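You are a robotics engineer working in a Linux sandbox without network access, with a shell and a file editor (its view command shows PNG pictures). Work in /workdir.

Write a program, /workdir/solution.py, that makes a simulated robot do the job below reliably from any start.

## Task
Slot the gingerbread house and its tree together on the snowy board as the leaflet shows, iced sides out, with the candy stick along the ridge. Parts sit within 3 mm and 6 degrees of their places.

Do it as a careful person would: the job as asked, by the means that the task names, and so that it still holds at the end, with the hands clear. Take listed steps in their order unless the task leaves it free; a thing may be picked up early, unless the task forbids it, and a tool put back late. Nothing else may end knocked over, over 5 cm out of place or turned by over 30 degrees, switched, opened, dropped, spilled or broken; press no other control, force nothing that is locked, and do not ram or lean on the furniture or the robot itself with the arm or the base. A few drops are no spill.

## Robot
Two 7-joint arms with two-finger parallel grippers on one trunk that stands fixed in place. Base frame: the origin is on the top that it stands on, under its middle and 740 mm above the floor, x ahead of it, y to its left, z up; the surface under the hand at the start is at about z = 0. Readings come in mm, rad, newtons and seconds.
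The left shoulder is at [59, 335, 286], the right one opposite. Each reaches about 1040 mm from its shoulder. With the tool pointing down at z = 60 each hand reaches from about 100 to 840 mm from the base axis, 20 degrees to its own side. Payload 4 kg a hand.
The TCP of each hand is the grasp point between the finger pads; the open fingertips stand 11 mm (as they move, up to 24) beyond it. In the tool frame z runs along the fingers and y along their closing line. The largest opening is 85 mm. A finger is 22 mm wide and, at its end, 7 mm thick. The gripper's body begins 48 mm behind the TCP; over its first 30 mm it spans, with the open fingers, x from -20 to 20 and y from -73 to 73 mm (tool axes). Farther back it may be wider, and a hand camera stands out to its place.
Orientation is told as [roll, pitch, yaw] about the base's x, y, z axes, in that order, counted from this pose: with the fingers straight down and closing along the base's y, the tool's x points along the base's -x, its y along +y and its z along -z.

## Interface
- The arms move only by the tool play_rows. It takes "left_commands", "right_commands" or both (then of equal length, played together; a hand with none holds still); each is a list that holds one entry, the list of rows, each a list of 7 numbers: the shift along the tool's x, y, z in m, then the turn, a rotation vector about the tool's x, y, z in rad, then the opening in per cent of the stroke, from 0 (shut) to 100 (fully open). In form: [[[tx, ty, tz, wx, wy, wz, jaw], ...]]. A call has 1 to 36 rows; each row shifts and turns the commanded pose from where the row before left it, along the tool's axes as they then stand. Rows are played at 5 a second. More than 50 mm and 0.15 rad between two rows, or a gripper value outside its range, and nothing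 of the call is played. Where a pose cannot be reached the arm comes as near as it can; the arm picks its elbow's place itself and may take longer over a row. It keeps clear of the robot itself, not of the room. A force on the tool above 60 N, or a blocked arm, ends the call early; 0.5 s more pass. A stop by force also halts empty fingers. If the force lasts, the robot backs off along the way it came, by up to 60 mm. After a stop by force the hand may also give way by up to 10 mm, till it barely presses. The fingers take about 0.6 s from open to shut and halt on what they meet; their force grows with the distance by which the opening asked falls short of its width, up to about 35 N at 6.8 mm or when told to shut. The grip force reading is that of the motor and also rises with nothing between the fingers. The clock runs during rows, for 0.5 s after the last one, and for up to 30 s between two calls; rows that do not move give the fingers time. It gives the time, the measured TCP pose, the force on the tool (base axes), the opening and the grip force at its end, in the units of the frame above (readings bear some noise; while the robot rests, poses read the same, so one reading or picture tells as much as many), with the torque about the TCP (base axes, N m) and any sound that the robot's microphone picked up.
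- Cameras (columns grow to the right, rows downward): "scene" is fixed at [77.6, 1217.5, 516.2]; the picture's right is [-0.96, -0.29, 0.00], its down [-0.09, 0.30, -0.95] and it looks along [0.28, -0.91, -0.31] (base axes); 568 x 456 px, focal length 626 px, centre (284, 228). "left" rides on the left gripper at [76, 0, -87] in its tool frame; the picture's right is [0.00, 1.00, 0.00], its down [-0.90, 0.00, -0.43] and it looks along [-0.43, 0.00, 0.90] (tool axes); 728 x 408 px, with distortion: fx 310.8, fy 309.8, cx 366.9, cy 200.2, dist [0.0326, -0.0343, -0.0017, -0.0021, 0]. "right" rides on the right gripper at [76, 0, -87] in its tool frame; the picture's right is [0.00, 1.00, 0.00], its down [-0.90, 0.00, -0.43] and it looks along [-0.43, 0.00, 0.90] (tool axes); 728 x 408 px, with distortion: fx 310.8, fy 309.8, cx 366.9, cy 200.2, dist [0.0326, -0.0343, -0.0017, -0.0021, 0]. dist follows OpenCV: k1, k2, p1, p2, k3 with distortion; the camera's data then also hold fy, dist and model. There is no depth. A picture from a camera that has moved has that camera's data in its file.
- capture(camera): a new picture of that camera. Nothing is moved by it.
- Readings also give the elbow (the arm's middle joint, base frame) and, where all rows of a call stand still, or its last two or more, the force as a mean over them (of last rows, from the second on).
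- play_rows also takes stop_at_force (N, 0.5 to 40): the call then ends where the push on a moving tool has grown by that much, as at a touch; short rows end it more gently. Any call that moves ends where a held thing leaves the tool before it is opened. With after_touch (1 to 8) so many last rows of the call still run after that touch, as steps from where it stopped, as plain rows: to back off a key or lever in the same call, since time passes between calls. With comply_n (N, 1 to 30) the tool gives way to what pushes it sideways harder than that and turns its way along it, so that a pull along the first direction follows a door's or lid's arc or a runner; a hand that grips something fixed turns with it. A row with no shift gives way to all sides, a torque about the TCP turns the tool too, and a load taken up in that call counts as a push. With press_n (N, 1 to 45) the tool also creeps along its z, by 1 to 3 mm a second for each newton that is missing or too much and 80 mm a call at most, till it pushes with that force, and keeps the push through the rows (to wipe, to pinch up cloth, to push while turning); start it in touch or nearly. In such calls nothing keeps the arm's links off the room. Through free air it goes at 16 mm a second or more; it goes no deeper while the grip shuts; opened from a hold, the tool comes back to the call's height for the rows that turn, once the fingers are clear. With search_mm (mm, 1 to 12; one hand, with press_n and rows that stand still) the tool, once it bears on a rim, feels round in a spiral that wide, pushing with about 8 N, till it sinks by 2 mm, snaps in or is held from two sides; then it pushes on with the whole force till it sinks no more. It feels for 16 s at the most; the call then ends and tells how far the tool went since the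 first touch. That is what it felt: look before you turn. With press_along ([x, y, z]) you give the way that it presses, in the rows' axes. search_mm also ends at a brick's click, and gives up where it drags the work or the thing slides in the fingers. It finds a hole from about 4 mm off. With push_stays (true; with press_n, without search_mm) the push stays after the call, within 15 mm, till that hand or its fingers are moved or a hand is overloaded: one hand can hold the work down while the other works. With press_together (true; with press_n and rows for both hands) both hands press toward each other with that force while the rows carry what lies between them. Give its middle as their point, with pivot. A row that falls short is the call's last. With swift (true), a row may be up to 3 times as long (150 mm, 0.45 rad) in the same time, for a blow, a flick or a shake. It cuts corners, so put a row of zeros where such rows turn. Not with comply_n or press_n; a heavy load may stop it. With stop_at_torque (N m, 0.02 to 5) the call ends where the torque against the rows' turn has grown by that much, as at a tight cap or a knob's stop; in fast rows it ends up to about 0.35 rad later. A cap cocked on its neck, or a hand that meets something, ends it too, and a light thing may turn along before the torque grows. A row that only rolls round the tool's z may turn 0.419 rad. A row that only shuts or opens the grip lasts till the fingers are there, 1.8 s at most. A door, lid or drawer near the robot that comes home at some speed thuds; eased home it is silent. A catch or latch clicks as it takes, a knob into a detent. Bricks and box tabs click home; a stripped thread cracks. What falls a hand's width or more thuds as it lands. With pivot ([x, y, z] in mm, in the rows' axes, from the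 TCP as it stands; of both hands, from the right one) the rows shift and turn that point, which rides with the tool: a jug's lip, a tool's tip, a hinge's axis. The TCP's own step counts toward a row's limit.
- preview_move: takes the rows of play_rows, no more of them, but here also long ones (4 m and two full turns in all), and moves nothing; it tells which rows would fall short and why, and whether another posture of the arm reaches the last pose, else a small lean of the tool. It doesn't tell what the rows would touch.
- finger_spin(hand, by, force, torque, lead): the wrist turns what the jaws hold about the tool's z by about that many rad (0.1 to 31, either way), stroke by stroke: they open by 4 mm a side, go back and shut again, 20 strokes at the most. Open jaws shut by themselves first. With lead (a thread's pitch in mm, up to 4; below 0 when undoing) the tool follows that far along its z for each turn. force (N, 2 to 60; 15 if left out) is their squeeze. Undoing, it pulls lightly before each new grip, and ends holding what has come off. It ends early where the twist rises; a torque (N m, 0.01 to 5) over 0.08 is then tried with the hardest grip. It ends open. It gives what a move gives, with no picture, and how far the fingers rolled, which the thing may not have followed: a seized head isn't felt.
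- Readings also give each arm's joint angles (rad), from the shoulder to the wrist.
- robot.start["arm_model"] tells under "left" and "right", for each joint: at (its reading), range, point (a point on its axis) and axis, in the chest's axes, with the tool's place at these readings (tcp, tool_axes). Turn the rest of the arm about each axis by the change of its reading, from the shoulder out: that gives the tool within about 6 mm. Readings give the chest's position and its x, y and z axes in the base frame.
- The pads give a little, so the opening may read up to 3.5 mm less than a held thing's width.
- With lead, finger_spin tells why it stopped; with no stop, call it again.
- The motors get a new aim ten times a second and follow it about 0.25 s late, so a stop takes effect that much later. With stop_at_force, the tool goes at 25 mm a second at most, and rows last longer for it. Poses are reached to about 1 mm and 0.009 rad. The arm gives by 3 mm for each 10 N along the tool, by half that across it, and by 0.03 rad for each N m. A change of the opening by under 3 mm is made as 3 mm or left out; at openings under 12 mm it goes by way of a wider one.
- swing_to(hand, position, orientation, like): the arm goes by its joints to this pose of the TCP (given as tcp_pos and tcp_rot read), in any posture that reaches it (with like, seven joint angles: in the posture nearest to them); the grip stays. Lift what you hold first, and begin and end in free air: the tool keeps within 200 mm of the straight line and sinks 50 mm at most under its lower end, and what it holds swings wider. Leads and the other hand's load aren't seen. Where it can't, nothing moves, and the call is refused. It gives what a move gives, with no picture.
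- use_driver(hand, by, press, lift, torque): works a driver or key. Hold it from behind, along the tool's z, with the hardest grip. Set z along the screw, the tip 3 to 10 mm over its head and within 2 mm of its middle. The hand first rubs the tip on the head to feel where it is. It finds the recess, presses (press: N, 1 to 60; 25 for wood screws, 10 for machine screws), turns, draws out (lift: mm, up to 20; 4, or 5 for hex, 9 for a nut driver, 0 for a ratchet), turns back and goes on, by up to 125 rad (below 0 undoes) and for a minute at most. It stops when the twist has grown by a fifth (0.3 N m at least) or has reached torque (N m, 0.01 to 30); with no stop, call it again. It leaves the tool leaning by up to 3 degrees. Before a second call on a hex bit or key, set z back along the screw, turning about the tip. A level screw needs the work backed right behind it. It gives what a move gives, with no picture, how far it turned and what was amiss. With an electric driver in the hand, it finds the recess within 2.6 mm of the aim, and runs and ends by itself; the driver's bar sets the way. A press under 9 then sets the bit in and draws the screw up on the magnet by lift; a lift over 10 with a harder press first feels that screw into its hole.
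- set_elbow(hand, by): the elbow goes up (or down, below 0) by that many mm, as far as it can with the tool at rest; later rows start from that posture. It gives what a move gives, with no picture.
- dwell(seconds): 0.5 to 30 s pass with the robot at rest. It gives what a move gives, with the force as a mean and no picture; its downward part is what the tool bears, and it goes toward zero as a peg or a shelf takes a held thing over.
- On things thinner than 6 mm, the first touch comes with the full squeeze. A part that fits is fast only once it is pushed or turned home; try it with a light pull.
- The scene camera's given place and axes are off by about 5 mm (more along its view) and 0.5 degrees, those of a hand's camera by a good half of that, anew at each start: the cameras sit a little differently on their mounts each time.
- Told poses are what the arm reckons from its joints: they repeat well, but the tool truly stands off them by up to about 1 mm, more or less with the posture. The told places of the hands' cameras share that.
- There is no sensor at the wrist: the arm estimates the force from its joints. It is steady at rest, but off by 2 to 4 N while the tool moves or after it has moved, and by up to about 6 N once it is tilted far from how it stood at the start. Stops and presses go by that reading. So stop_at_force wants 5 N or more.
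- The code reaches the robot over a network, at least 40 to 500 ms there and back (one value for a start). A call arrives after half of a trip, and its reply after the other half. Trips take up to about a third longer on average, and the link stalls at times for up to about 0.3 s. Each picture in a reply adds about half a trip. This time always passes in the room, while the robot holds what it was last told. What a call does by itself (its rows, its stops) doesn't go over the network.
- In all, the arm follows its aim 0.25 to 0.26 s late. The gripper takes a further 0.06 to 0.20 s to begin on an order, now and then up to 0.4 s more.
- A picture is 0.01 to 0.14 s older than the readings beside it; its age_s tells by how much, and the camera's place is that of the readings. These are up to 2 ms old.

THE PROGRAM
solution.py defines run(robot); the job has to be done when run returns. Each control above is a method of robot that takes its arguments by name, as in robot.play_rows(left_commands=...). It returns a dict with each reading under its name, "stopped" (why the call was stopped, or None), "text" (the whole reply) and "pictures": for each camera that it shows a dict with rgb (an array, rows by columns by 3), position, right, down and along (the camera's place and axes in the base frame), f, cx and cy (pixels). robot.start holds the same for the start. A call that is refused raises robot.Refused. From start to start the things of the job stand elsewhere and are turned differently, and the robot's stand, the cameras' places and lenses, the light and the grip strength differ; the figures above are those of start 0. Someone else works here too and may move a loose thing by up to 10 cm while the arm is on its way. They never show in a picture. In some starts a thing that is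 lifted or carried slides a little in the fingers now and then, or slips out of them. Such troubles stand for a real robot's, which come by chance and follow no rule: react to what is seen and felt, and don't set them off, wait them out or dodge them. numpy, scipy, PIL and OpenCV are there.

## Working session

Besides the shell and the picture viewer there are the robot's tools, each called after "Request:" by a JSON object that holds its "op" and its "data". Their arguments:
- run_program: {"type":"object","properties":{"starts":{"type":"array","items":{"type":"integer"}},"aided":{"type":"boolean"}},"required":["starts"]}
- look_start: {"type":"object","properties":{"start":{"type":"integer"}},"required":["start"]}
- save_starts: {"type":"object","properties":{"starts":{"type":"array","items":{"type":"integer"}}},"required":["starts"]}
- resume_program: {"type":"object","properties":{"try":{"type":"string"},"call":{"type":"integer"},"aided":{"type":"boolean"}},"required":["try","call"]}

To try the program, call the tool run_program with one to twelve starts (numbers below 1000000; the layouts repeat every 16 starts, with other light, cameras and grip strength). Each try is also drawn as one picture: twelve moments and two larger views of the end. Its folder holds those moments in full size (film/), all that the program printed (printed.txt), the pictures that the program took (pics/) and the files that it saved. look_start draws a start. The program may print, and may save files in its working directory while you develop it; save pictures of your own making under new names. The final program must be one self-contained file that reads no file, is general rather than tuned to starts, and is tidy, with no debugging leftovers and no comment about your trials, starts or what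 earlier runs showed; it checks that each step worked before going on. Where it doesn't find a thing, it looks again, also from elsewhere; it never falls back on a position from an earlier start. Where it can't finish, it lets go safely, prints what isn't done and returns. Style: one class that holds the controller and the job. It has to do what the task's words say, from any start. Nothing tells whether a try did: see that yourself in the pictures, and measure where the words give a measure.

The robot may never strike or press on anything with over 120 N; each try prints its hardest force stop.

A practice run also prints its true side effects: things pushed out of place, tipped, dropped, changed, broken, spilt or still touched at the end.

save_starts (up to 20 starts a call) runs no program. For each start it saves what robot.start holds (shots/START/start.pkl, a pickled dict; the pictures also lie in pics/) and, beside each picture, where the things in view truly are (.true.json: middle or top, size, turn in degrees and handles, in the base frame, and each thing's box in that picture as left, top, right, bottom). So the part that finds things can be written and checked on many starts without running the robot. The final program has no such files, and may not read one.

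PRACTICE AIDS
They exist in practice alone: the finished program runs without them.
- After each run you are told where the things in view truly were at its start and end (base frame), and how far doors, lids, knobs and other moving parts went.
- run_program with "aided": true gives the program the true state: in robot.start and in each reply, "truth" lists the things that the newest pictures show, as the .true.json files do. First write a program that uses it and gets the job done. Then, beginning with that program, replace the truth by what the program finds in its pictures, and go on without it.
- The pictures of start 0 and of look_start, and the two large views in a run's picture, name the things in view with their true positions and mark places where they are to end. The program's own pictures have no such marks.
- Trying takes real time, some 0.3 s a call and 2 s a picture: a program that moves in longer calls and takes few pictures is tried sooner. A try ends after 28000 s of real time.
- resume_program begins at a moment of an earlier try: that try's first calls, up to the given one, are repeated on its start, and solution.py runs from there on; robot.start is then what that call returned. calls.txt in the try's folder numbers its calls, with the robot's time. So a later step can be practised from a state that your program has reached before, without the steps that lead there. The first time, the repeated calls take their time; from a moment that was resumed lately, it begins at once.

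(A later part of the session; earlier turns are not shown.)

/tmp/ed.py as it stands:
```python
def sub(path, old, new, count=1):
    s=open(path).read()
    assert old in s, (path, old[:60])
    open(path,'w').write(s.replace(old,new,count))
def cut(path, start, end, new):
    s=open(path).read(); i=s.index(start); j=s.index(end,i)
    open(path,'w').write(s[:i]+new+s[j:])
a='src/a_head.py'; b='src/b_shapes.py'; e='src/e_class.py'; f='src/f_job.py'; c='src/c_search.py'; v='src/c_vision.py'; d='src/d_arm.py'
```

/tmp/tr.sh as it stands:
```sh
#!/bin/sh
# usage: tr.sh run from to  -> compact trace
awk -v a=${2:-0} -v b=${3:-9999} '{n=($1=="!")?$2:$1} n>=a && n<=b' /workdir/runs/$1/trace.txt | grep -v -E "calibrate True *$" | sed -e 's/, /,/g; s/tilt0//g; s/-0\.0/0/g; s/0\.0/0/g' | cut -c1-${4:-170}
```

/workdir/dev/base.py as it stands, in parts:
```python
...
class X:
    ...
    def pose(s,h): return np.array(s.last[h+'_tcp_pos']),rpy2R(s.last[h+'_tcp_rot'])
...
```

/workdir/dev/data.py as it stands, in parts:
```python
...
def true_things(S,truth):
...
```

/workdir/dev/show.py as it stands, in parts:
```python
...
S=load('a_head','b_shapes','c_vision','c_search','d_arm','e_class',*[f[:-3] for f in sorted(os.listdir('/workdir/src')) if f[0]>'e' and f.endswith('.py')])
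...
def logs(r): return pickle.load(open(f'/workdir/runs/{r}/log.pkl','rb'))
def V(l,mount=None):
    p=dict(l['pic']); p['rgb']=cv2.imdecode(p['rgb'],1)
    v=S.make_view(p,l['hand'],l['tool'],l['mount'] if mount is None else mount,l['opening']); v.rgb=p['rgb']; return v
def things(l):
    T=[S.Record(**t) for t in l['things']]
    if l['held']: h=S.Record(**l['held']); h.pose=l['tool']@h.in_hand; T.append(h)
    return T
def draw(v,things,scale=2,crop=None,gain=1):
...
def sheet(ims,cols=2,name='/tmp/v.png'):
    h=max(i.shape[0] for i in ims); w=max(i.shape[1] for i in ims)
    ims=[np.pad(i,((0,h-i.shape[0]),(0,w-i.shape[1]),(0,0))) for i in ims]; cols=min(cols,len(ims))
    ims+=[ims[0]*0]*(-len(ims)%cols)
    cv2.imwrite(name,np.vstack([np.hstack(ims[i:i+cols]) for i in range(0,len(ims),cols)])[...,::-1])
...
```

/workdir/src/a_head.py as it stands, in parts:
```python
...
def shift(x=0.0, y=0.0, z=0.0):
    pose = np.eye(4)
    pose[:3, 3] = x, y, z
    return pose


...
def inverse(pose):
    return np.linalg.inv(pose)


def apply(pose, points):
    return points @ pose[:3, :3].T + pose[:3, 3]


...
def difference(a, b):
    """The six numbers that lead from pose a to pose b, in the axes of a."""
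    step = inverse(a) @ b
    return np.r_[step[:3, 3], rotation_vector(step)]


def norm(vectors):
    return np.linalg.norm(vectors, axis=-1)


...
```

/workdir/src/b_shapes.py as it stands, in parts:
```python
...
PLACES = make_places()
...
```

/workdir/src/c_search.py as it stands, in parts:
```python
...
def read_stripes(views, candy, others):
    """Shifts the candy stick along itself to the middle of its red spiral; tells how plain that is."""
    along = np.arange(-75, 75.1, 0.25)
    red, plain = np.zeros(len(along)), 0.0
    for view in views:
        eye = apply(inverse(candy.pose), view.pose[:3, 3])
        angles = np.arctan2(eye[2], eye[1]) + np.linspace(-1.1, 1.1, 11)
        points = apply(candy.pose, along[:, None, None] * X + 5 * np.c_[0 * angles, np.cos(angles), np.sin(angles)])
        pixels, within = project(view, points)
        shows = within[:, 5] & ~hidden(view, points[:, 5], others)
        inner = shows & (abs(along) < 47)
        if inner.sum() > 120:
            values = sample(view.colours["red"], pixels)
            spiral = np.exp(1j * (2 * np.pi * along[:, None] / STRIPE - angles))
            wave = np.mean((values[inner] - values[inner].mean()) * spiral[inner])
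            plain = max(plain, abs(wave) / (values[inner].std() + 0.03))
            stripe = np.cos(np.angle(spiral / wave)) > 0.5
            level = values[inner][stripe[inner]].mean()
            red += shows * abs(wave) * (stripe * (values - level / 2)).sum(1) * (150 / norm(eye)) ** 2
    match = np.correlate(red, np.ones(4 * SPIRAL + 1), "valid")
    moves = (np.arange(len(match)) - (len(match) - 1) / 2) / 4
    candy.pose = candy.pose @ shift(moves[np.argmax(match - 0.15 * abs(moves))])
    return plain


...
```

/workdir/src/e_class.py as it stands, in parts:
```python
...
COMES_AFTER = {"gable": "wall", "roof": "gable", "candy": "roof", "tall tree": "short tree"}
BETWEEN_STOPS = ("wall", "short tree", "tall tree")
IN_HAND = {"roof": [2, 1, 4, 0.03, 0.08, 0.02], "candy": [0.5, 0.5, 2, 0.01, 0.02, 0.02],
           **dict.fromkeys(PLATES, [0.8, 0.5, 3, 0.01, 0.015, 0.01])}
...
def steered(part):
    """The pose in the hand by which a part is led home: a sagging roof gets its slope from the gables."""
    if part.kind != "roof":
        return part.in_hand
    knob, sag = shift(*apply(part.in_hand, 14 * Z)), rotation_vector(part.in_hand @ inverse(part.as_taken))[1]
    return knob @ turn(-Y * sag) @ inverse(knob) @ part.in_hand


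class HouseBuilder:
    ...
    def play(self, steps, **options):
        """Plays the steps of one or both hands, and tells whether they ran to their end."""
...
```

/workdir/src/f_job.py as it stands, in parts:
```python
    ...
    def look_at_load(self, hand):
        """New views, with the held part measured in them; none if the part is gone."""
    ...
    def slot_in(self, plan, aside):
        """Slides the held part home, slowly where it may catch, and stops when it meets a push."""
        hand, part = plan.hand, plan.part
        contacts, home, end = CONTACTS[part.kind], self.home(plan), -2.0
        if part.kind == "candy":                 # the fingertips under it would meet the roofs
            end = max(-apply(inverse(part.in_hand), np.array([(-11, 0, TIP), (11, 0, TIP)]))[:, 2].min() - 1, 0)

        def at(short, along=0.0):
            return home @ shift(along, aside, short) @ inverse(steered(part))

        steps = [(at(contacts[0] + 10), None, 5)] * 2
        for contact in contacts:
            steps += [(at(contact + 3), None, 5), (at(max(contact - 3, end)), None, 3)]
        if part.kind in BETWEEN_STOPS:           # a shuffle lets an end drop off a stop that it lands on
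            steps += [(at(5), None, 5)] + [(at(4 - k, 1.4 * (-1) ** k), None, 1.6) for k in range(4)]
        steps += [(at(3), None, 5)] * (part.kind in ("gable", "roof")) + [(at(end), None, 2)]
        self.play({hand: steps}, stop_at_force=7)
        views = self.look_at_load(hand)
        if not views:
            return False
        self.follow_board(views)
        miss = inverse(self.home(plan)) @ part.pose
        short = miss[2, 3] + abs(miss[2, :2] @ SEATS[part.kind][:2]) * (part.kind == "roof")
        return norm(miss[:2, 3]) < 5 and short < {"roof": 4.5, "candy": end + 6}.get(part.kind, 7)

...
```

View /tmp/v.png

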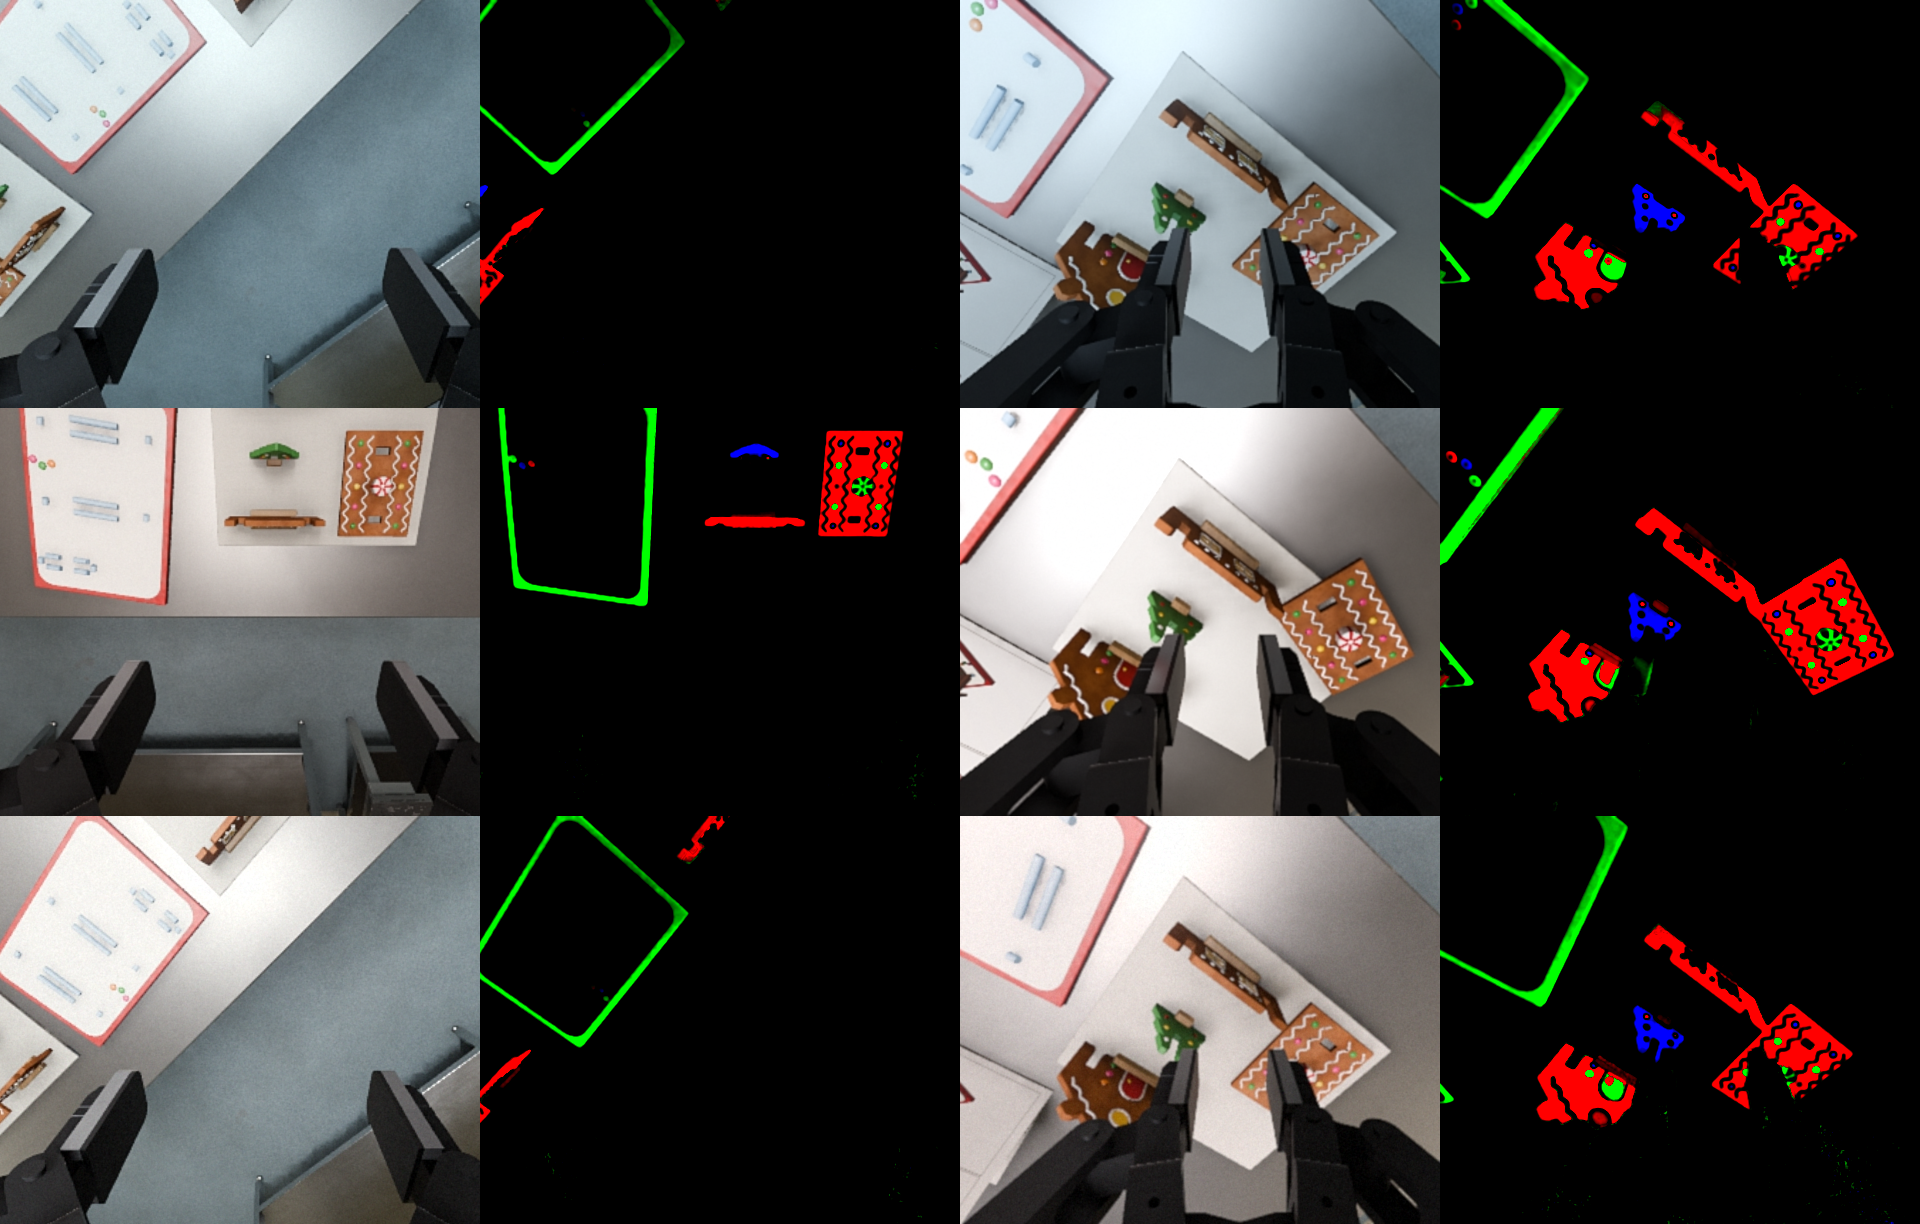

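```bash
cd /workdir; cat > /tmp/t15.py <<'EOF'
import sys,glob; sys.path.insert(0,'/workdir/dev')
from show import *
for r in sys.argv[1:]:
    L=logs(r)
    for l in L:
        if l['held'] and l['held']['kind']=='roof' and l['tag']=='slot_in':
            T=true_things(S,l['truth']); B=[t for t in T if t.kind=='board'][0].pose; Bi=S.inverse(B)
            held=l['tool']@l['held']['in_hand']; R=min([t for t in T if t.kind=='roof'],key=lambda t:S.norm(t.pose[:3,3]-held[:3,3]))
            P=min(S.PLACES['roof'],key=lambda P:S.norm((B@P-held)[:3,3]))
            c=np.array(R.t['centre']); d=S.apply(S.inverse(B@P),c)-[0,0,10]
            G=[S.apply(Bi,np.array(t.t['centre']))[:2]-[-35,0] for t in T if t.kind=='gable']; G.sort(key=lambda g:g[1])
            est=S.difference(B,l['things'][0]['pose']); side=np.sign(P[0,3]+35)
            print(r[4:],l['call'],'roof',d.round(1),R.t['tilt'],'gables',(np.array(G)*side).round(1).ravel(),[t.t['tilt'] for t in T if t.kind=='gable'],'board',(est[:2]*side).round(1))
EOF
python3 /tmp/t15.py 015_start25 015_start26 015_start24 015_start27 015_start29; /tmp/tr.sh 015_start25 125 205 130 | grep -E "look_at_load|slot_in"; /tmp/tr.sh 015_start26 125 155 130 | grep -E "look_at_load|slot_in"
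```

```text
start25 137 roof [1.  0.7 4.8] 40 gables [ -0.4  40.3  -0.4 -40.3] [1, 0] board [ 1.5 -0.3]
start25 156 roof [ 0.9  0.  -0.5] 40 gables [ -0.4  40.3   0.4 -39.6] [1, 0] board [ 1.5 -0.5]
start25 185 roof [ 0.4 -1.4 12.2] 39 gables [ -0.4 -41.   -0.4  39.6] [0, 0] board [-0.2 -0.9]
start25 204 roof [ 0.3  0.  -1. ] 40 gables [ -0.4 -41.   -0.4  39.6] [0, 0] board [-0.3 -0.8]
start26 135 roof [0.7 0.8 5.8] 40 gables [  1.3  40.1  -0.3 -39.7] [1, 1] board [ 1.  -0.2]
start26 154 roof [ 0.6  0.3 -0.7] 40 gables [  0.7  39.3  -0.3 -39.7] [0, 0] board [ 1.3 -0.4]
start26 177 roof [ 0.3  0.7 -1. ] 40 gables [ -0.7 -39.3  -0.5  40.3] [0, 0] board [-0.1 -0.1]
start24 132 roof [ 0.4 -1.2 -0.9] 40 gables [ -0.8 -40.   -0.4  40.1] [0, 0] board [0.7 0.3]
start24 159 roof [-0.7  0.2 -0.5] 40 gables [  0.8  40.    0.4 -40.1] [0, 0] board [-0.2 -0.3]
start27 134 roof [ 0.9  0.7 -0.5] 40 gables [  1.1 -39.6   0.4  40.3] [0, 0] board [1.8 1.4]
start27 158 roof [ 0.3  0.7 -1. ] 40 gables [ -1.1  39.6  -0.4 -40.3] [0, 0] board [-0.8 -0.5]
start29 159 roof [-0.2 -0.2 -1.4] 40 gables [ -1.3 -39.9  -1.5  40.1] [0, 0] board [-0.1 -0. ]
start29 183 roof [ 1.4 -1.  -0.1] 40 gables [  0.5  39.3   0.7 -40.7] [0, 0] board [ 0.5 -0.4]
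131 228.3 look_at_load  roof s0.90 err[-0.4,0.7,-1.4] tilt40 moved[-0.3,0.4,-1.0,-0.2,0.8,0] o21.1
134 232.5 look_at_load  roof s0.90 err[-1.0,1.0,-1.0] tilt40 moved[-0.3,0.4,-1.0,-0.1,0.8,0] o21.1
137 237.6 look_at_load  roof s0.88 err[-0.5,1.3,-1.2] tilt40 moved[-1.1,1.6,-3.0,5.1,0.9,0.5] o21.1
137 237.6 slot_in False off[-0.4,0.2,2.8,5.2,0.7,0.4] f[0.2,0.1,1.0]
150 262.1 look_at_load  roof s0.90 err[-0.4,1.2,-1.3] tilt38 moved[-1.6,1.5,-3.1,4.6,3.2,0.1] o21.1
153 265.5 look_at_load  roof s0.89 err[-0.8,0.8,-0.5] tilt37 moved[-1.7,1.5,-3.2,4.5,3.6,0.1] o21.1
156 270.7 look_at_load  roof s0.89 err[-0.5,0,-0.5] tilt40 moved[-0.9,1.4,-3.2,4.4,0.5,0.4] o21.1
156 270.7 slot_in True off[-0.4,-0.3,-1.8,-0.1,0.8,0] f[1.5,-1.1,1.7]
179 309.7 look_at_load  roof s0.83 err[-0.2,-0.3,0.1] tilt40 moved[-0.7,-0.3,-0.2,-0.5,0,-0.1] o21.1
182 313.2 look_at_load  roof s0.78 err[0.3,0.5,0.4] tilt40 moved[-0.7,-0.3,-0.2,-0.6,0,0] o21.1
185 317.7 look_at_load  roof s0.82 err[-0.4,0.3,0.1] tilt39 moved[-1.1,-1.0,1.5,-2.5,0.8,-0.9] o21.1
185 317.7 slot_in False off[-1.0,1.0,12.5,-2.2,1.2,-1.0] f[-1.1,0.4,0]
198 341.3 look_at_load  roof s0.85 err[-0.3,-0.3,-0.3] tilt39 moved[-1.2,-1.3,1.2,-2.4,1.2,-1.0] o21.1
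201 344.6 look_at_load  roof s0.85 err[-0.4,0,-0.1] tilt39 moved[-1.2,-1.2,1.2,-2.5,1.1,-0.9] o21.1
204 349.7 look_at_load  roof s0.85 err[0.5,0.9,1.0] tilt40 moved[-0.8,-0.6,2.3,-0.5,-0.1,-1.2] o21.6
204 349.7 slot_in True off[0.1,-0.1,0.2,-0.5,0.1,-0.1] f[-1.5,-0.6,1.9]
129 171.9 look_at_load  roof s0.89 err[0.3,-0.1,-0.1] tilt40 moved[-0.6,0.1,-0.3,-0.4,1.0,0.2] o21.1
132 174.2 look_at_load  roof s0.92 err[-0.2,0.4,-0.1] tilt40 moved[-0.7,0,-0.3,-0.5,1.1,0.2] o21.1
135 178.0 look_at_load  roof s0.90 err[-0.2,0,-0.1] tilt40 moved[-1.0,0.3,-1.8,2.1,0.9,0.2] o21.1
135 178.0 slot_in False off[0.1,-1.0,4.9,2.0,1.0,0] f[0.4,1.2,-3.2]
148 196.2 look_at_load  roof s0.87 err[0,0.7,0.3] tilt41 moved[-1.0,0.3,-1.8,2.1,1.0,0.2] o21.1
151 198.4 look_at_load  roof s0.92 err[0,0.8,-0.2] tilt41 moved[-1.0,0.3,-1.8,2.1,1.0,0.2] o21.1
154 202.3 look_at_load  roof s0.91 err[-0.7,0.3,0.7] tilt40 moved[-1.6,-0.1,-1.4,1.1,2.1,0.2] o21.1
154 202.3 slot_in True off[-0.2,-0.3,-1.0,-0.8,0.8,0] f[1.2,1.0,0.4]
```

```bash
cd /workdir; python3 - <<'EOF'
import sys; sys.path.insert(0,'/workdir/dev')
from show import *
ims=[]
for r,c in [('015_start25',137),('015_start25',185),('015_start26',135),('015_start26',152)]:
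    l=[l for l in logs(r) if l['call']<=c][-1]
    ims.append(draw(V(l),things(l)[:0],2,[130,40,600,330],1.5))
sheet(ims,2)
EOF
```

```text
(no output)
```

View /tmp/v.png

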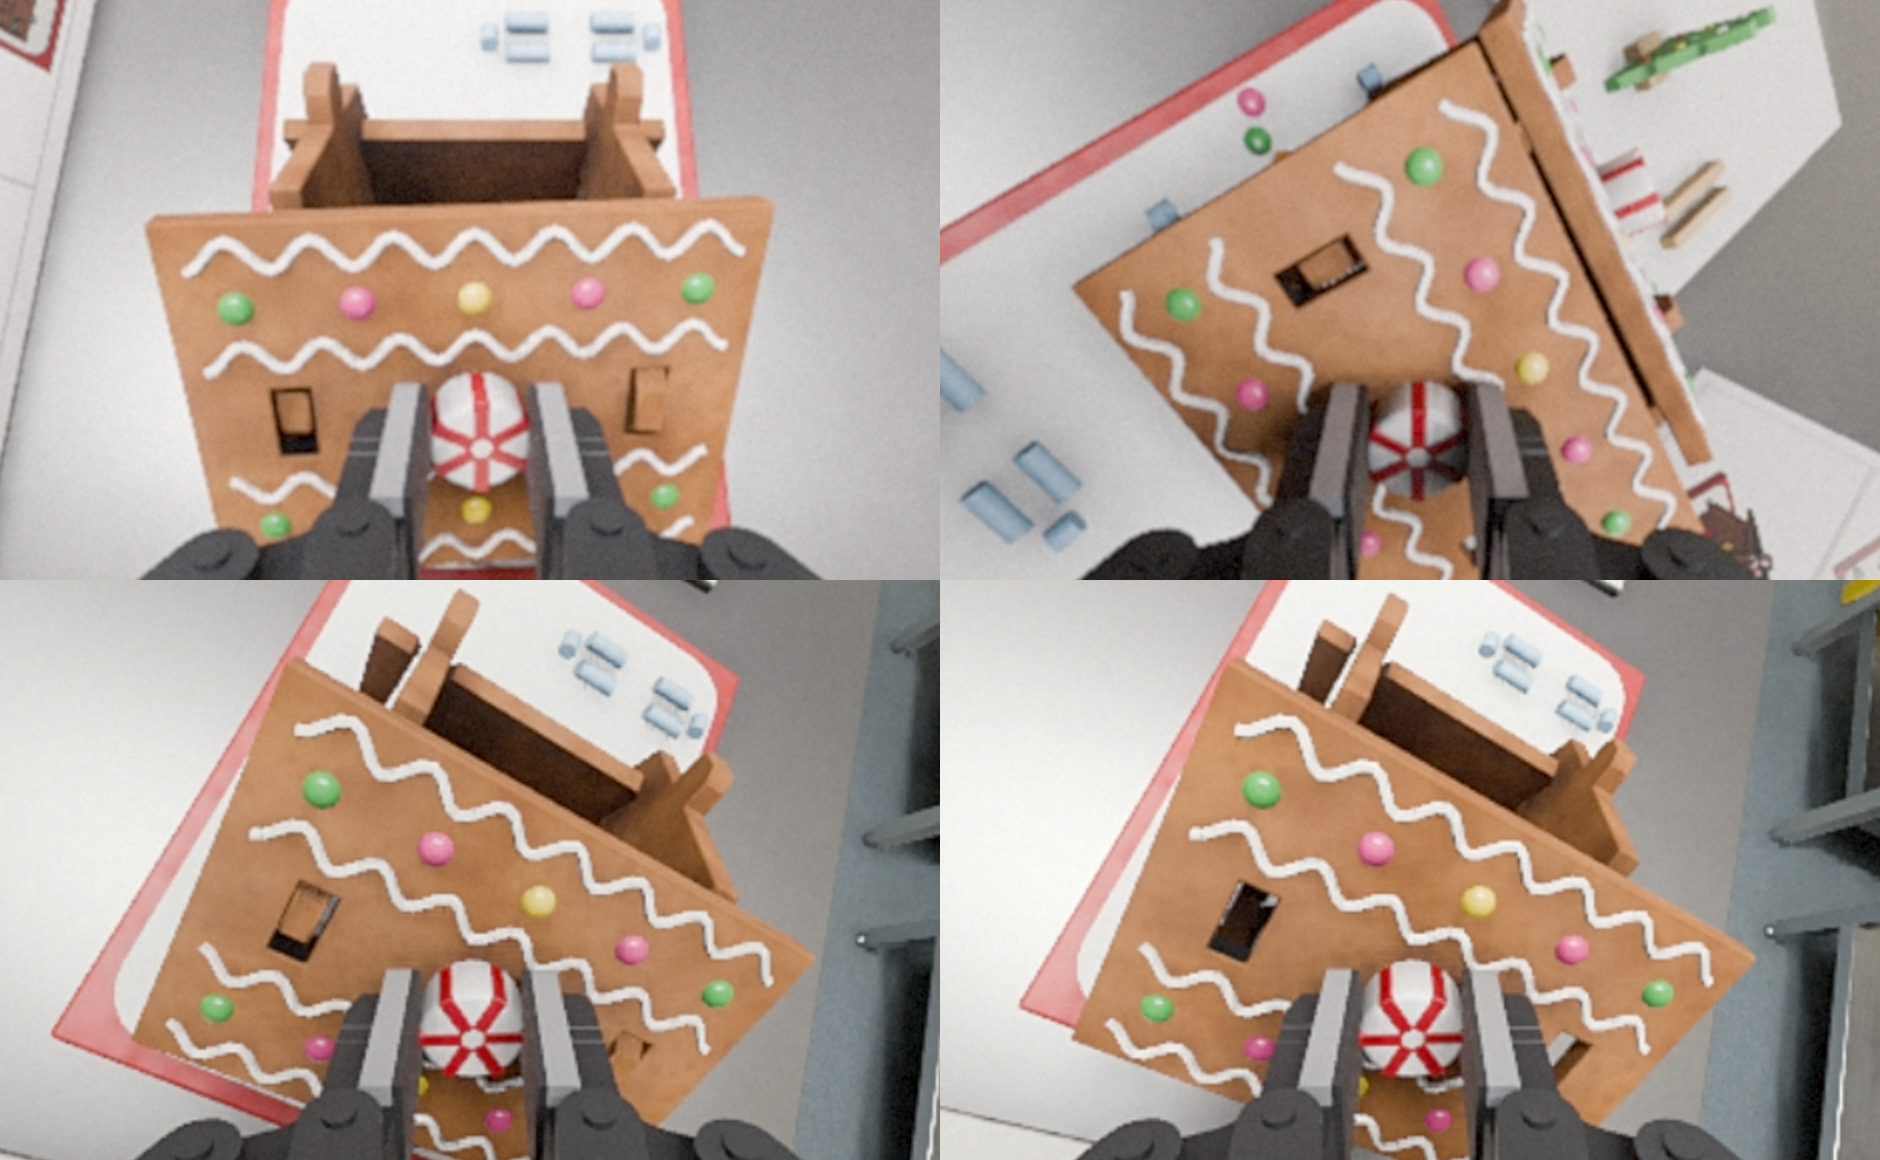

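```bash
cd /workdir; cat > /tmp/e3.py <<'EOF'
exec(open('/tmp/ed.py').read())
sub(e,'BETWEEN_STOPS = ("wall", "short tree", "tall tree")\n','''SHUFFLES = {"roof": (Y, range(12, 6, -1)),   # to and fro at these heights, a part finds its pegs or stops
            **dict.fromkeys(("wall", "short tree", "tall tree"), (X, range(4, 0, -1)))}
''')
cut(f,'        def at(short, along','''        views = self.look_at_load(hand)
        if not views:''','''        way, levels = SHUFFLES.get(part.kind, (X, ()))
        legs = [(short, 1.4 * (-1) ** short, 1.6) for short in levels]
        legs += [(contacts[0] + 10, 0, 5)] * 2 + [(5 if part.kind in SHUFFLES else 3, 0, 5), (end, 0, 2)]
        for contact in contacts:
            legs += [(contact + 3, 0, 5), (max(contact - 3, end), 0, 3)]
        self.play({hand: [(home @ shift(*Z * short + Y * aside + way * swing) @ inverse(steered(part)), None, stride)
                          for short, swing, stride in sorted(legs, reverse=True) if short >= end]}, stop_at_force=7)
''')
sub(c,'along = np.arange(-75, 75.1, 0.25)','along = np.arange(-95, 95.1, 0.25)')
sub(c,'match - 0.15 * abs(moves)','match - 0.002 * abs(match.max() * moves)')
EOF
python3 /tmp/e3.py; cat /tmp/t13.py; grep -l "look_at_load" runs/01[1-5]*/trace.txt | while read t; do grep -H -E "thud|leaves|left the|slipp|lost" $t | cut -c1-260; done; grep -h -E "look_at_load" runs/01[2-5]*/trace.txt | awk '{print}' | python3 -c "
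import sys,re
for l in sys.stdin:
    m=re.search(r'moved\[(.*?)\]',l); v=list(map(float,m.group(1).split(',')))
    if abs(v[2])>4.5: print(l.strip()[:130])" | head -40
```

```text
import sys; sys.path.insert(0,'/workdir/dev')
from show import *
import glob,os
np.random.seed(0)
for r in sorted(glob.glob('runs/01[24]*')):
    r=os.path.basename(r); L=logs(r); out=[]
    for l in L:
        T=[t for t in true_things(S,l['truth']) if t.kind=='candy']
        if not T or l['held']: continue
        P=T[0].pose
        if S.norm(l['tool'][:2,3]-P[:2,3])>45 or l['tool'][2,3]>250 or T[0].t['tilt']!=90: continue
        v=V(l); c=S.Record(kind='candy',pose=P@S.shift(np.random.uniform(-4,4)*(1 if P[2,3]<100 else .3)))
        O=[t for t in things(l) if t.kind!='candy']
        p=S.read_stripes([v],c,O); out.append(f"{l['call']}{'G' if P[2,3]>100 else 'r'}:{S.difference(P,c.pose)[0]:.1f}/{p:.2f}")
    print(r,' '.join(out[:12]))
103 158.6 look_at_load  gable s0.84 err[-1.0, -0.1, 2.3] tilt0 moved[-0.2, -0.1, 5.5, 0.1, 0.2, 0.1] o6.7
261 415.7 look_at_load  short tree s0.70 err[1.4, -0.2, -6.0] tilt6 moved[0.3, 0.1, 5.3, -0.4, 0.5, 0.2] o6.7
264 419.7 look_at_load  short tree s0.77 err[2.7, 0.1, -6.8] tilt6 moved[0.3, 0.3, 5.3, -0.2, 0.4, 0.2] o6.7
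361 559.1 look_at_load  short tree s0.75 err[2.4, 0.1, -6.2] tilt5 moved[0.6, 0.4, 9.3, -0.2, 0.6, 0.3] o6.7
367 566.7 look_at_load  short tree s0.74 err[2.5, 0.1, -7.0] tilt6 moved[0.6, 0.3, 9.3, -0.3, 0.7, 0.5] o6.7
370 571.6 look_at_load  short tree s0.66 err[-1.6, 0.4, -31.9] tilt5 moved[-1.5, 0.8, -5.8, 0.3, -1.0, 0.1] o6.7
83 154.5 look_at_load  gable s0.80 err[0.3, -0.4, 2.1] tilt0 moved[0.4, -0.1, 5.6, 0.1, -0.0, -0.3] o6.8
106 201.5 look_at_load  gable s0.93 err[-0.7, -0.3, 2.4] tilt0 moved[0.2, -0.2, 5.6, 0.1, 0.1, -0.0] o6.8
103 162.1 look_at_load  gable s0.78 err[-0.3, 0.1, 2.7] tilt0 moved[0.3, -0.1, 5.1, -0.0, 0.1, -0.3] o6.7
81 105.2 look_at_load  gable s0.81 err[-0.4, 0.5, 2.8] tilt0 moved[0.6, 0.0, 5.4, -0.0, 0.2, 0.3] o6.8
104 134.1 look_at_load  gable s0.87 err[0.3, -0.3, 2.4] tilt1 moved[-0.1, -0.0, 5.9, -0.3, 0.2, -0.1] o6.8
103 157.8 look_at_load  gable s0.86 err[0.9, 0.3, 2.4] tilt0 moved[-0.2, -0.1, 4.8, -0.1, 0.2, -0.1] o6.9
82 121.4 look_at_load  gable s0.75 err[1.2, -0.5, 2.9] tilt0 moved[-0.0, -0.2, 5.4, 0.1, -0.1, -0.0] o6.6
308 441.7 look_at_load  candy s0.54 err[1.2, 0.3, -11.1] tilt90 moved[-0.1, 0.2, -6.9, 0.0, 0.1, -0.2] o9.4
85 128.2 look_at_load  gable s0.86 err[0.4, 0.5, 2.4] tilt0 moved[-0.6, 0.1, 5.4, -0.1, -0.1, 0.0] o6.6
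108 164.5 look_at_load  gable s0.65 err[-0.2, -0.0, 2.4] tilt0 moved[0.6, 0.1, 4.9, -0.2, -0.1, 0.3] o6.6
88 152.5 look_at_load  gable s0.78 err[-0.8, 0.0, 2.6] tilt0 moved[-0.2, -0.2, 5.5, 0.2, -0.0, -0.1] o6.8
112 149.1 look_at_load  gable s0.88 err[-0.6, 0.1, 2.8] tilt0 moved[-0.3, -0.2, 5.7, 0.1, -0.2, 0.1] o6.8
88 133.1 look_at_load  gable s0.75 err[1.6, 0.3, 2.4] tilt0 moved[-0.3, 0.1, 4.8, 0.3, -0.0, 0.0] o6.7
111 170.9 look_at_load  gable s0.97 err[-1.5, 0.0, 2.9] tilt1 moved[-0.0, -0.3, 4.8, -0.1, -0.0, 0.3] o6.7
221 329.3 look_at_load  tall tree s0.66 err[-2.9, -0.8, -5.5] tilt1 moved[-1.6, 0.1, -5.6, 0.1, -0.2, -0.1] o6.7
98 151.3 look_at_load  gable s0.89 err[-0.8, -0.4, 2.8] tilt0 moved[-0.6, 0.1, 4.7, 0.1, -0.2, -0.1] o6.8
246 375.4 look_at_load  tall tree s0.73 err[-2.0, 0.3, -5.0] tilt0 moved[-1.6, -0.2, -5.3, -0.1, -0.3, 0.5] o6.8
193 315.7 look_at_load  tall tree s0.71 err[-1.0, 0.5, -4.9] tilt0 moved[-1.3, 0.2, -5.0, 0.2, -0.1, -0.2] o6.7
```

```bash
cd /workdir; grep -H -E "^ +!" runs/01[0-5]*/trace.txt | grep -v -E "force on the tool changed|out of reach" | cut -c1-330 | head; grep -l -i -E "left the|leaves the|slipped|thud" runs/*/calls.txt runs/*/printed.txt 2>/dev/null; python3 /tmp/t13.py | head -8
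```

```text
runs/006_start1/printed.txt
012_start16 
012_start17 174r:1.9/0.43 190G:0.5/0.45 193G:0.2/0.47 196G:1.1/0.44 199G:0.6/0.43
012_start18 173r:0.2/0.52 176r:0.5/0.51 192G:-1.6/0.53 195G:-1.1/0.55 198G:-0.3/0.54 201G:1.0/0.56
012_start19 170r:0.2/0.53 173r:0.8/0.53 189G:-1.2/0.55
012_start20 162r:-0.4/0.56 165r:-0.8/0.54 181G:-2.2/0.51
012_start21 
012_start22 
012_start23 177r:0.7/0.54 180r:1.2/0.53 196G:0.9/0.54
```

```bash
cd /workdir; cat runs/006_start1/printed.txt | cut -c1-260 | grep -n -i -B6 -A6 -E "left the|leaves the|slipped|thud" | head -50; for r in 012_start16 012_start17 012_start21 012_start22 013_start16 013_start17; do echo == $r; grep -E "False" runs/$r/trace.txt | head -3 | cut -c1-150; done
```

```text
34-PLAN gable ('right', 1, np.float64(3.9), [0.0, 0.0, 94.0, 0.0, -0.0, 0.0]) 0.11
35-48.0 high right [226.2, 100.0, 169.8] q[1.43, 0.51, 0.34, 1.67, -0.2, 1.0, -1.81] f[1.7, -0.4, -0.3] o30.0  []
36-49.3 low right [226.4, 99.4, 154.4] q[1.42, 0.53, 0.33, 1.7, -0.21, 0.96, -1.8] f[-1.3, -0.2, -0.5] o30.0  []
37-52.7 down right [227.0, 99.4, 102.4] q[1.4, 0.61, 0.3, 1.76, -0.24, 0.81, -1.77] f[-0.2, 1.9, -0.6] o30.0  []
38-54.1 shut right [226.9, 99.3, 102.5] q[1.4, 0.61, 0.3, 1.76, -0.24, 0.81, -1.77] f[-0.2, 2.1, -0.6] o5.6  []
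39-    near: gingerbread gable in tool [-0.5  0.8 40.5] in board [-155.   200.2   62. ] yaw 108 tilt 0
40:56.9 carried right [336.9, 45.0, 166.5] q[1.02, 0.51, 0.13, 1.66, -0.08, 0.98, -0.87] f[-1.2, 0.8, -1.8] o0.0 stopped in row 9 (right hand): the held thing left the tool; the commanded pose is now the measured one []
41-t: 56.9
42-left_tcp_pos: [329.4, 560.1, 345.6]
43-left_tcp_rot: [-0.002, 0.0, 0.986]
44-left_ft_force: [1.2, 0.4, 0.2]
45-left_ft_torque: [0.14, 0.0, 0.0]
46-left_opening: 85.2
--
55-right_grip_force: 19.0
56-right_joint angles: [1.019, 0.511, 0.129, 1.658, -0.077, 0.979, -0.874]
57-right_elbow: [173.0, -156.9, 652.1]
58-right joints allow a turn about the tool's z of: [3.142, -4.887]
59-chest position: [0.2, 0.0, 285.7]
60-chest axes: [[1.0, 0.0, 0.0], [0.0, 1.0, 0.0], [0.0, 0.0, 1.0]]
61:stopped in row 9 (right hand): the held thing left the tool; the commanded pose is now the measured one
62-[{'name': 'snowy cake board', 'centre': [455.0, -9.0, 11.0], 'size': [260.0, 180.0, 22.0], 'yaw': 27.0, 'tilt': 0, 'foot_top_z': [0.0, 22.0]}, {'name': 'gingerbread side wall', 'centre': [464.0, -5.0, 44.0], 'size': [116.0, 7.0, 60.0], 'yaw': 117.0, 'tilt': 0,
63-PLAN gable ('right', 0, np.float64(6.2), [0.0, 0.0, 94.0, 0.0, -0.0, 0.0]) 0.05
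64-65.0 high right [557.8, -238.4, 169.6] q[0.4, 0.6, 0.36, 1.51, -0.23, 1.07, -0.76] f[-1.0, 0.7, -0.6] o30.0  []
65-66.3 low right [557.8, -238.5, 154.5] q[0.4, 0.62, 0.35, 1.53, -0.23, 1.03, -0.75] f[0.5, -1.0, 0.9] o30.0  []
66-70.5 down right [557.8, -239.0, 101.5] q[0.38, 0.69, 0.33, 1.6, -0.26, 0.9, -0.73] f[2.4, 1.0, 0.0] o30.0  []
67-71.8 shut right [557.8, -239.0, 101.6] q[0.38, 0.69, 0.33, 1.59, -0.26, 0.9, -0.73] f[2.4, 0.8, 0.1] o6.4  []
== 012_start16
131 204.2 bring False board s0.84 err[-0.5, -0.4, -0.0] tilt0 corr[0.1, -0.0, -0.1, -0.5, -0.0, -0.6]
164 260.6 bring False board s0.84 err[-88.1, 0.0, -0.0] tilt0 corr[0.3, -0.2, -0.2, -0.6, 0.0, -0.7]
197 321.9 bring False board s0.84 err[-0.2, -0.2, -0.0] tilt0 corr[-1.3, 0.6, 1.1, 0.5, -0.0, 0.6]
== 012_start17
190 294.3 check False candy s0.52 err[-1.3, 2.9, -1.8] tilt90 place 0 off[0.2, -0.1, -2.7, -0.0, -2.1, -1.4]
199 305.9 take_stock False board s0.66 err[-1.9, -1.5, -0.0] tilt0; tall tree s0.81 err[-0.1, -1.7, -0.0] tilt0; short tree s0.81 err[-2.8, 1.7, 0.1] 
210 329.4 take_stock False board s0.66 err[-2.0, -2.1, -0.0] tilt0; tall tree s0.81 err[1.2, -1.2, -0.1] tilt0; short tree s0.81 err[-2.9, 0.6, -0.0] 
== 012_start21
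8 8.7 take_stock False board s0.80 err[-0.2, -2.3, -0.0] tilt0; roof s0.87 err[2.1, -1.5, 0.1] tilt0; wall s0.87 err[-1.7, 0.8, 0.1] tilt0; tall tree 
12 15.9 take_stock False board s0.80 err[1.6, 0.2, -0.0] tilt0; roof s0.87 err[-0.7, 0.9, 0.4] tilt0; wall s0.87 err[0.5, -1.4, 0.2] tilt0; tall tree 
16 20.9 take_stock False board s0.80 err[2.2, 1.3, -0.0] tilt0; roof s0.87 err[-1.7, 1.4, 0.5] tilt0; wall s0.87 err[1.5, -2.1, 0.3] tilt0; tall tree 
== 012_start22
40 54.2 check False wall s0.65 err[9.1, 3.6, -2.8] tilt0 place None off[8.6, 3.5, -3.1, -2.7, 0.9, 0.3]
49 65.6 take_stock False board s0.84 err[1.0, -0.4, 0.0] tilt0; wall s0.91 err[1.6, -0.1, 0.1] tilt0; short tree s0.83 err[0.5, -0.3, 0.1] tilt0; gabl
58 80.3 take_stock False board s0.84 err[-1.2, -0.9, 0.0] tilt0; wall s0.91 err[0.0, -1.1, 0.3] tilt0; short tree s0.83 err[1.2, 1.3, 0.1] tilt0; gabl
== 013_start16
== 013_start17
```

```bash
cd /workdir; ls runs/006_start1 runs/006_start1/film; sed -n 62p runs/006_start1/printed.txt | python3 -c "
import sys
for t in eval(sys.stdin.read()): print(t)"; tail -5 runs/006_start1/printed.txt | cut -c1-300
```

```text
runs/006_start1:
calls.txt
film
film.png
log.pkl
pics
printed.txt
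solution.py

runs/006_start1/film:
00_0s.png
01_16s.png
02_28s.png
03_46s.png
04_59s.png
05_70s.png
06_82s.png
07_101s.png
08_116s.png
09_146s.png
10_165s.png
11_190s.png
{'name': 'snowy cake board', 'centre': [455.0, -9.0, 11.0], 'size': [260.0, 180.0, 22.0], 'yaw': 27.0, 'tilt': 0, 'foot_top_z': [0.0, 22.0]}
{'name': 'gingerbread side wall', 'centre': [464.0, -5.0, 44.0], 'size': [116.0, 7.0, 60.0], 'yaw': 117.0, 'tilt': 0, 'foot_top_z': [14.0, 74.0]}
{'name': 'gingerbread gable', 'centre': [558.0, -239.0, 62.0], 'size': [126.0, 7.0, 109.0], 'yaw': 136.0, 'tilt': 0, 'foot_top_z': [8.0, 117.0]}
{'name': 'gingerbread roof', 'centre': [733.0, -247.0, 18.0], 'size': [92.0, 124.0, 20.0], 'yaw': 136.0, 'tilt': 0, 'foot_top_z': [8.0, 28.0]}
{'name': 'short biscuit tree', 'centre': [613.0, -181.0, 40.0], 'size': [60.0, 7.0, 64.0], 'yaw': 136.0, 'tilt': 0, 'foot_top_z': [8.0, 72.0]}
{'name': 'gingerbread side wall', 'centre': [383.0, -45.0, 44.0], 'size': [116.0, 7.0, 60.0], 'yaw': -63.0, 'tilt': 0, 'foot_top_z': [14.0, 74.0]}
{'name': 'gingerbread gable', 'centre': [260.0, 89.0, 64.0], 'size': [126.0, 7.0, 109.0], 'yaw': 135.0, 'tilt': 20, 'foot_top_z': [5.0, 122.0]}
{'name': 'gingerbread roof', 'centre': [214.0, 274.0, 18.0], 'size': [92.0, 124.0, 20.0], 'yaw': 135.0, 'tilt': 0, 'foot_top_z': [8.0, 28.0]}
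{'name': 'tall biscuit tree', 'centre': [283.0, 156.0, 51.0], 'size': [60.0, 7.0, 86.0], 'yaw': 135.0, 'tilt': 0, 'foot_top_z': [8.0, 94.0]}
{'name': 'candy stick', 'centre': [127.0, 191.0, 25.0], 'size': [10.0, 10.0, 110.0], 'yaw': -135.0, 'tilt': 90, 'foot_top_z': [20.0, 30.0]}
{'name': 'second gingerbread board', 'centre': [237.0, 194.0, 12.0], 'size': [270.0, 230.0, 24.0], 'yaw': 135.0, 'tilt': 0, 'foot_top_z': [0.0, 24.0]}
{'name': 'gingerbread leaflet', 'centre': [221.0, -191.0, 133.0], 'size': [420.0, 193.0, 265.0], 'yaw': 138.0, 'tilt': 0, 'foot_top_z': [0.0, 265.0]}
{'name': 'first gingerbread board', 'centre': [653.0, -226.0, 10.0], 'size': [270.0, 230.0, 19.0], 'yaw': 136.0, 'tilt': 0, 'foot_top_z': [0.0, 19.0]}
      on board gingerbread roof [ 48.4 -41.5  57. ] -181 54
      on board short biscuit tree [ 87.4 -40.   46. ] 90 0
      on board gingerbread side wall [-79.6   0.2  44. ] -91 0
      on board candy stick [-37.  11.  19.] -146 90
      board [455.  -9.   0.] 27
```

```bash
cd /workdir; python3 - <<'EOF'
import cv2,numpy as np
ims=[cv2.imread(f'runs/006_start1/film/{n}.png') for n in ['04_59s','05_70s']]
print(ims[0].shape); cv2.imwrite('/tmp/v.png',np.hstack(ims))
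EOF
```

```text
(400, 640, 3)
```

View /tmp/v.png

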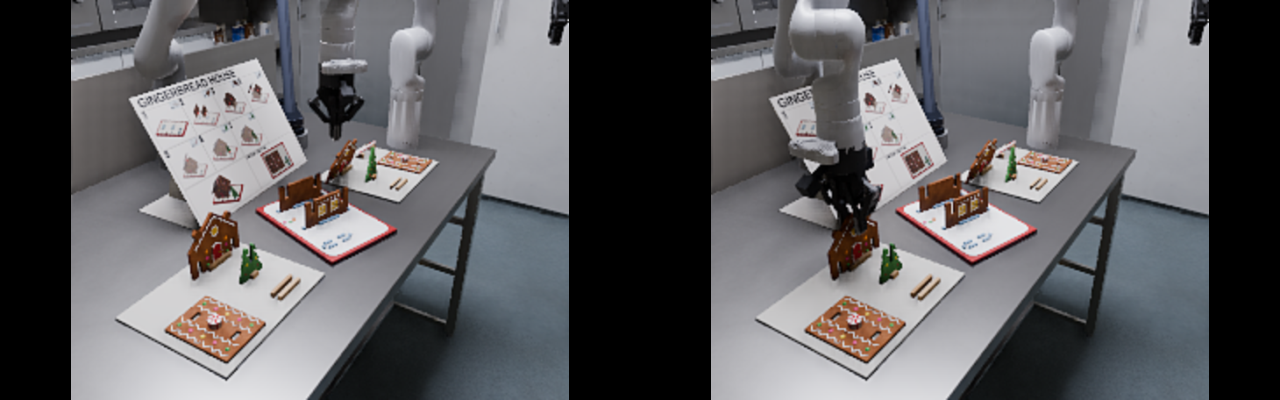

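Request:
{"op": "save_starts", "data": {"starts": [1000,1001,1002,1003,1004,1005,1006,1007,1008,1009,1010,1011,1012,1013,1014,1015,1016,1017,1018,1019]}}

```text
shots/1000: start.pkl, pics/000_scene.true.json, pics/000_right.true.json, pics/000_left.true.json
shots/1001: start.pkl, pics/000_scene.true.json, pics/000_right.true.json, pics/000_left.true.json
shots/1002: start.pkl, pics/000_scene.true.json, pics/000_right.true.json, pics/000_left.true.json
shots/1003: start.pkl, pics/000_scene.true.json, pics/000_right.true.json, pics/000_left.true.json
shots/1004: start.pkl, pics/000_scene.true.json, pics/000_right.true.json, pics/000_left.true.json
shots/1005: start.pkl, pics/000_scene.true.json, pics/000_right.true.json, pics/000_left.true.json
shots/1006: start.pkl, pics/000_scene.true.json, pics/000_right.true.json, pics/000_left.true.json
shots/1007: start.pkl, pics/000_scene.true.json, pics/000_right.true.json, pics/000_left.true.json
shots/1008: start.pkl, pics/000_scene.true.json, pics/000_right.true.json, pics/000_left.true.json
shots/1009: start.pkl, pics/000_scene.true.json, pics/000_right.true.json, pics/000_left.true.json
shots/1010: start.pkl, pics/000_scene.true.json, pics/000_right.true.json, pics/000_left.true.json
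shots/1011: start.pkl, pics/000_scene.true.json, pics/000_right.true.json, pics/000_left.true.json
shots/1012: start.pkl, pics/000_scene.true.json, pics/000_right.true.json, pics/000_left.true.json
shots/1013: start.pkl, pics/000_scene.true.json, pics/000_right.true.json, pics/000_left.true.json
shots/1014: start.pkl, pics/000_scene.true.json, pics/000_right.true.json, pics/000_left.true.json
shots/1015: start.pkl, pics/000_scene.true.json, pics/000_right.true.json, pics/000_left.true.json
shots/1016: start.pkl, pics/000_scene.true.json, pics/000_right.true.json, pics/000_left.true.json
shots/1017: start.pkl, pics/000_scene.true.json, pics/000_right.true.json, pics/000_left.true.json
shots/1018: start.pkl, pics/000_scene.true.json, pics/000_right.true.json, pics/000_left.true.json
shots/1019: start.pkl, pics/000_scene.true.json, pics/000_right.true.json, pics/000_left.true.json
```

Request:
{"op": "save_starts", "data": {"starts": [1020,1021,1022,1023,1024,1025,1026,1027,1028,1029,1030,1031,1032,1033,1034,1035,1036,1037,1038,1039]}}

```text
shots/1020: start.pkl, pics/000_scene.true.json, pics/000_right.true.json, pics/000_left.true.json
shots/1021: start.pkl, pics/000_scene.true.json, pics/000_right.true.json, pics/000_left.true.json
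shots/1022: start.pkl, pics/000_scene.true.json, pics/000_right.true.json, pics/000_left.true.json
shots/1023: start.pkl, pics/000_scene.true.json, pics/000_right.true.json, pics/000_left.true.json
shots/1024: start.pkl, pics/000_scene.true.json, pics/000_right.true.json, pics/000_left.true.json
shots/1025: start.pkl, pics/000_scene.true.json, pics/000_right.true.json, pics/000_left.true.json
shots/1026: start.pkl, pics/000_scene.true.json, pics/000_right.true.json, pics/000_left.true.json
shots/1027: start.pkl, pics/000_scene.true.json, pics/000_right.true.json, pics/000_left.true.json
shots/1028: start.pkl, pics/000_scene.true.json, pics/000_right.true.json, pics/000_left.true.json
shots/1029: start.pkl, pics/000_scene.true.json, pics/000_right.true.json, pics/000_left.true.json
shots/1030: start.pkl, pics/000_scene.true.json, pics/000_right.true.json, pics/000_left.true.json
shots/1031: start.pkl, pics/000_scene.true.json, pics/000_right.true.json, pics/000_left.true.json
shots/1032: start.pkl, pics/000_scene.true.json, pics/000_right.true.json, pics/000_left.true.json
shots/1033: start.pkl, pics/000_scene.true.json, pics/000_right.true.json, pics/000_left.true.json
shots/1034: start.pkl, pics/000_scene.true.json, pics/000_right.true.json, pics/000_left.true.json
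shots/1035: start.pkl, pics/000_scene.true.json, pics/000_right.true.json, pics/000_left.true.json
shots/1036: start.pkl, pics/000_scene.true.json, pics/000_right.true.json, pics/000_left.true.json
shots/1037: start.pkl, pics/000_scene.true.json, pics/000_right.true.json, pics/000_left.true.json
shots/1038: start.pkl, pics/000_scene.true.json, pics/000_right.true.json, pics/000_left.true.json
shots/1039: start.pkl, pics/000_scene.true.json, pics/000_right.true.json, pics/000_left.true.json
```

Request:
{"op": "save_starts", "data": {"starts": [1040,1041,1042,1043,1044,1045,1046,1047,1048,1049,1050,1051,1052,1053,1054,1055,1056,1057,1058,1059]}}

```text
shots/1040: start.pkl, pics/000_scene.true.json, pics/000_right.true.json, pics/000_left.true.json
shots/1041: start.pkl, pics/000_scene.true.json, pics/000_right.true.json, pics/000_left.true.json
shots/1042: start.pkl, pics/000_scene.true.json, pics/000_right.true.json, pics/000_left.true.json
shots/1043: start.pkl, pics/000_scene.true.json, pics/000_right.true.json, pics/000_left.true.json
shots/1044: start.pkl, pics/000_scene.true.json, pics/000_right.true.json, pics/000_left.true.json
shots/1045: start.pkl, pics/000_scene.true.json, pics/000_right.true.json, pics/000_left.true.json
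shots/1046: start.pkl, pics/000_scene.true.json, pics/000_right.true.json, pics/000_left.true.json
shots/1047: start.pkl, pics/000_scene.true.json, pics/000_right.true.json, pics/000_left.true.json
shots/1048: start.pkl, pics/000_scene.true.json, pics/000_right.true.json, pics/000_left.true.json
shots/1049: start.pkl, pics/000_scene.true.json, pics/000_right.true.json, pics/000_left.true.json
shots/1050: start.pkl, pics/000_scene.true.json, pics/000_right.true.json, pics/000_left.true.json
shots/1051: start.pkl, pics/000_scene.true.json, pics/000_right.true.json, pics/000_left.true.json
shots/1052: start.pkl, pics/000_scene.true.json, pics/000_right.true.json, pics/000_left.true.json
shots/1053: start.pkl, pics/000_scene.true.json, pics/000_right.true.json, pics/000_left.true.json
shots/1054: start.pkl, pics/000_scene.true.json, pics/000_right.true.json, pics/000_left.true.json
shots/1055: start.pkl, pics/000_scene.true.json, pics/000_right.true.json, pics/000_left.true.json
shots/1056: start.pkl, pics/000_scene.true.json, pics/000_right.true.json, pics/000_left.true.json
shots/1057: start.pkl, pics/000_scene.true.json, pics/000_right.true.json, pics/000_left.true.json
shots/1058: start.pkl, pics/000_scene.true.json, pics/000_right.true.json, pics/000_left.true.json
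shots/1059: start.pkl, pics/000_scene.true.json, pics/000_right.true.json, pics/000_left.true.json
```

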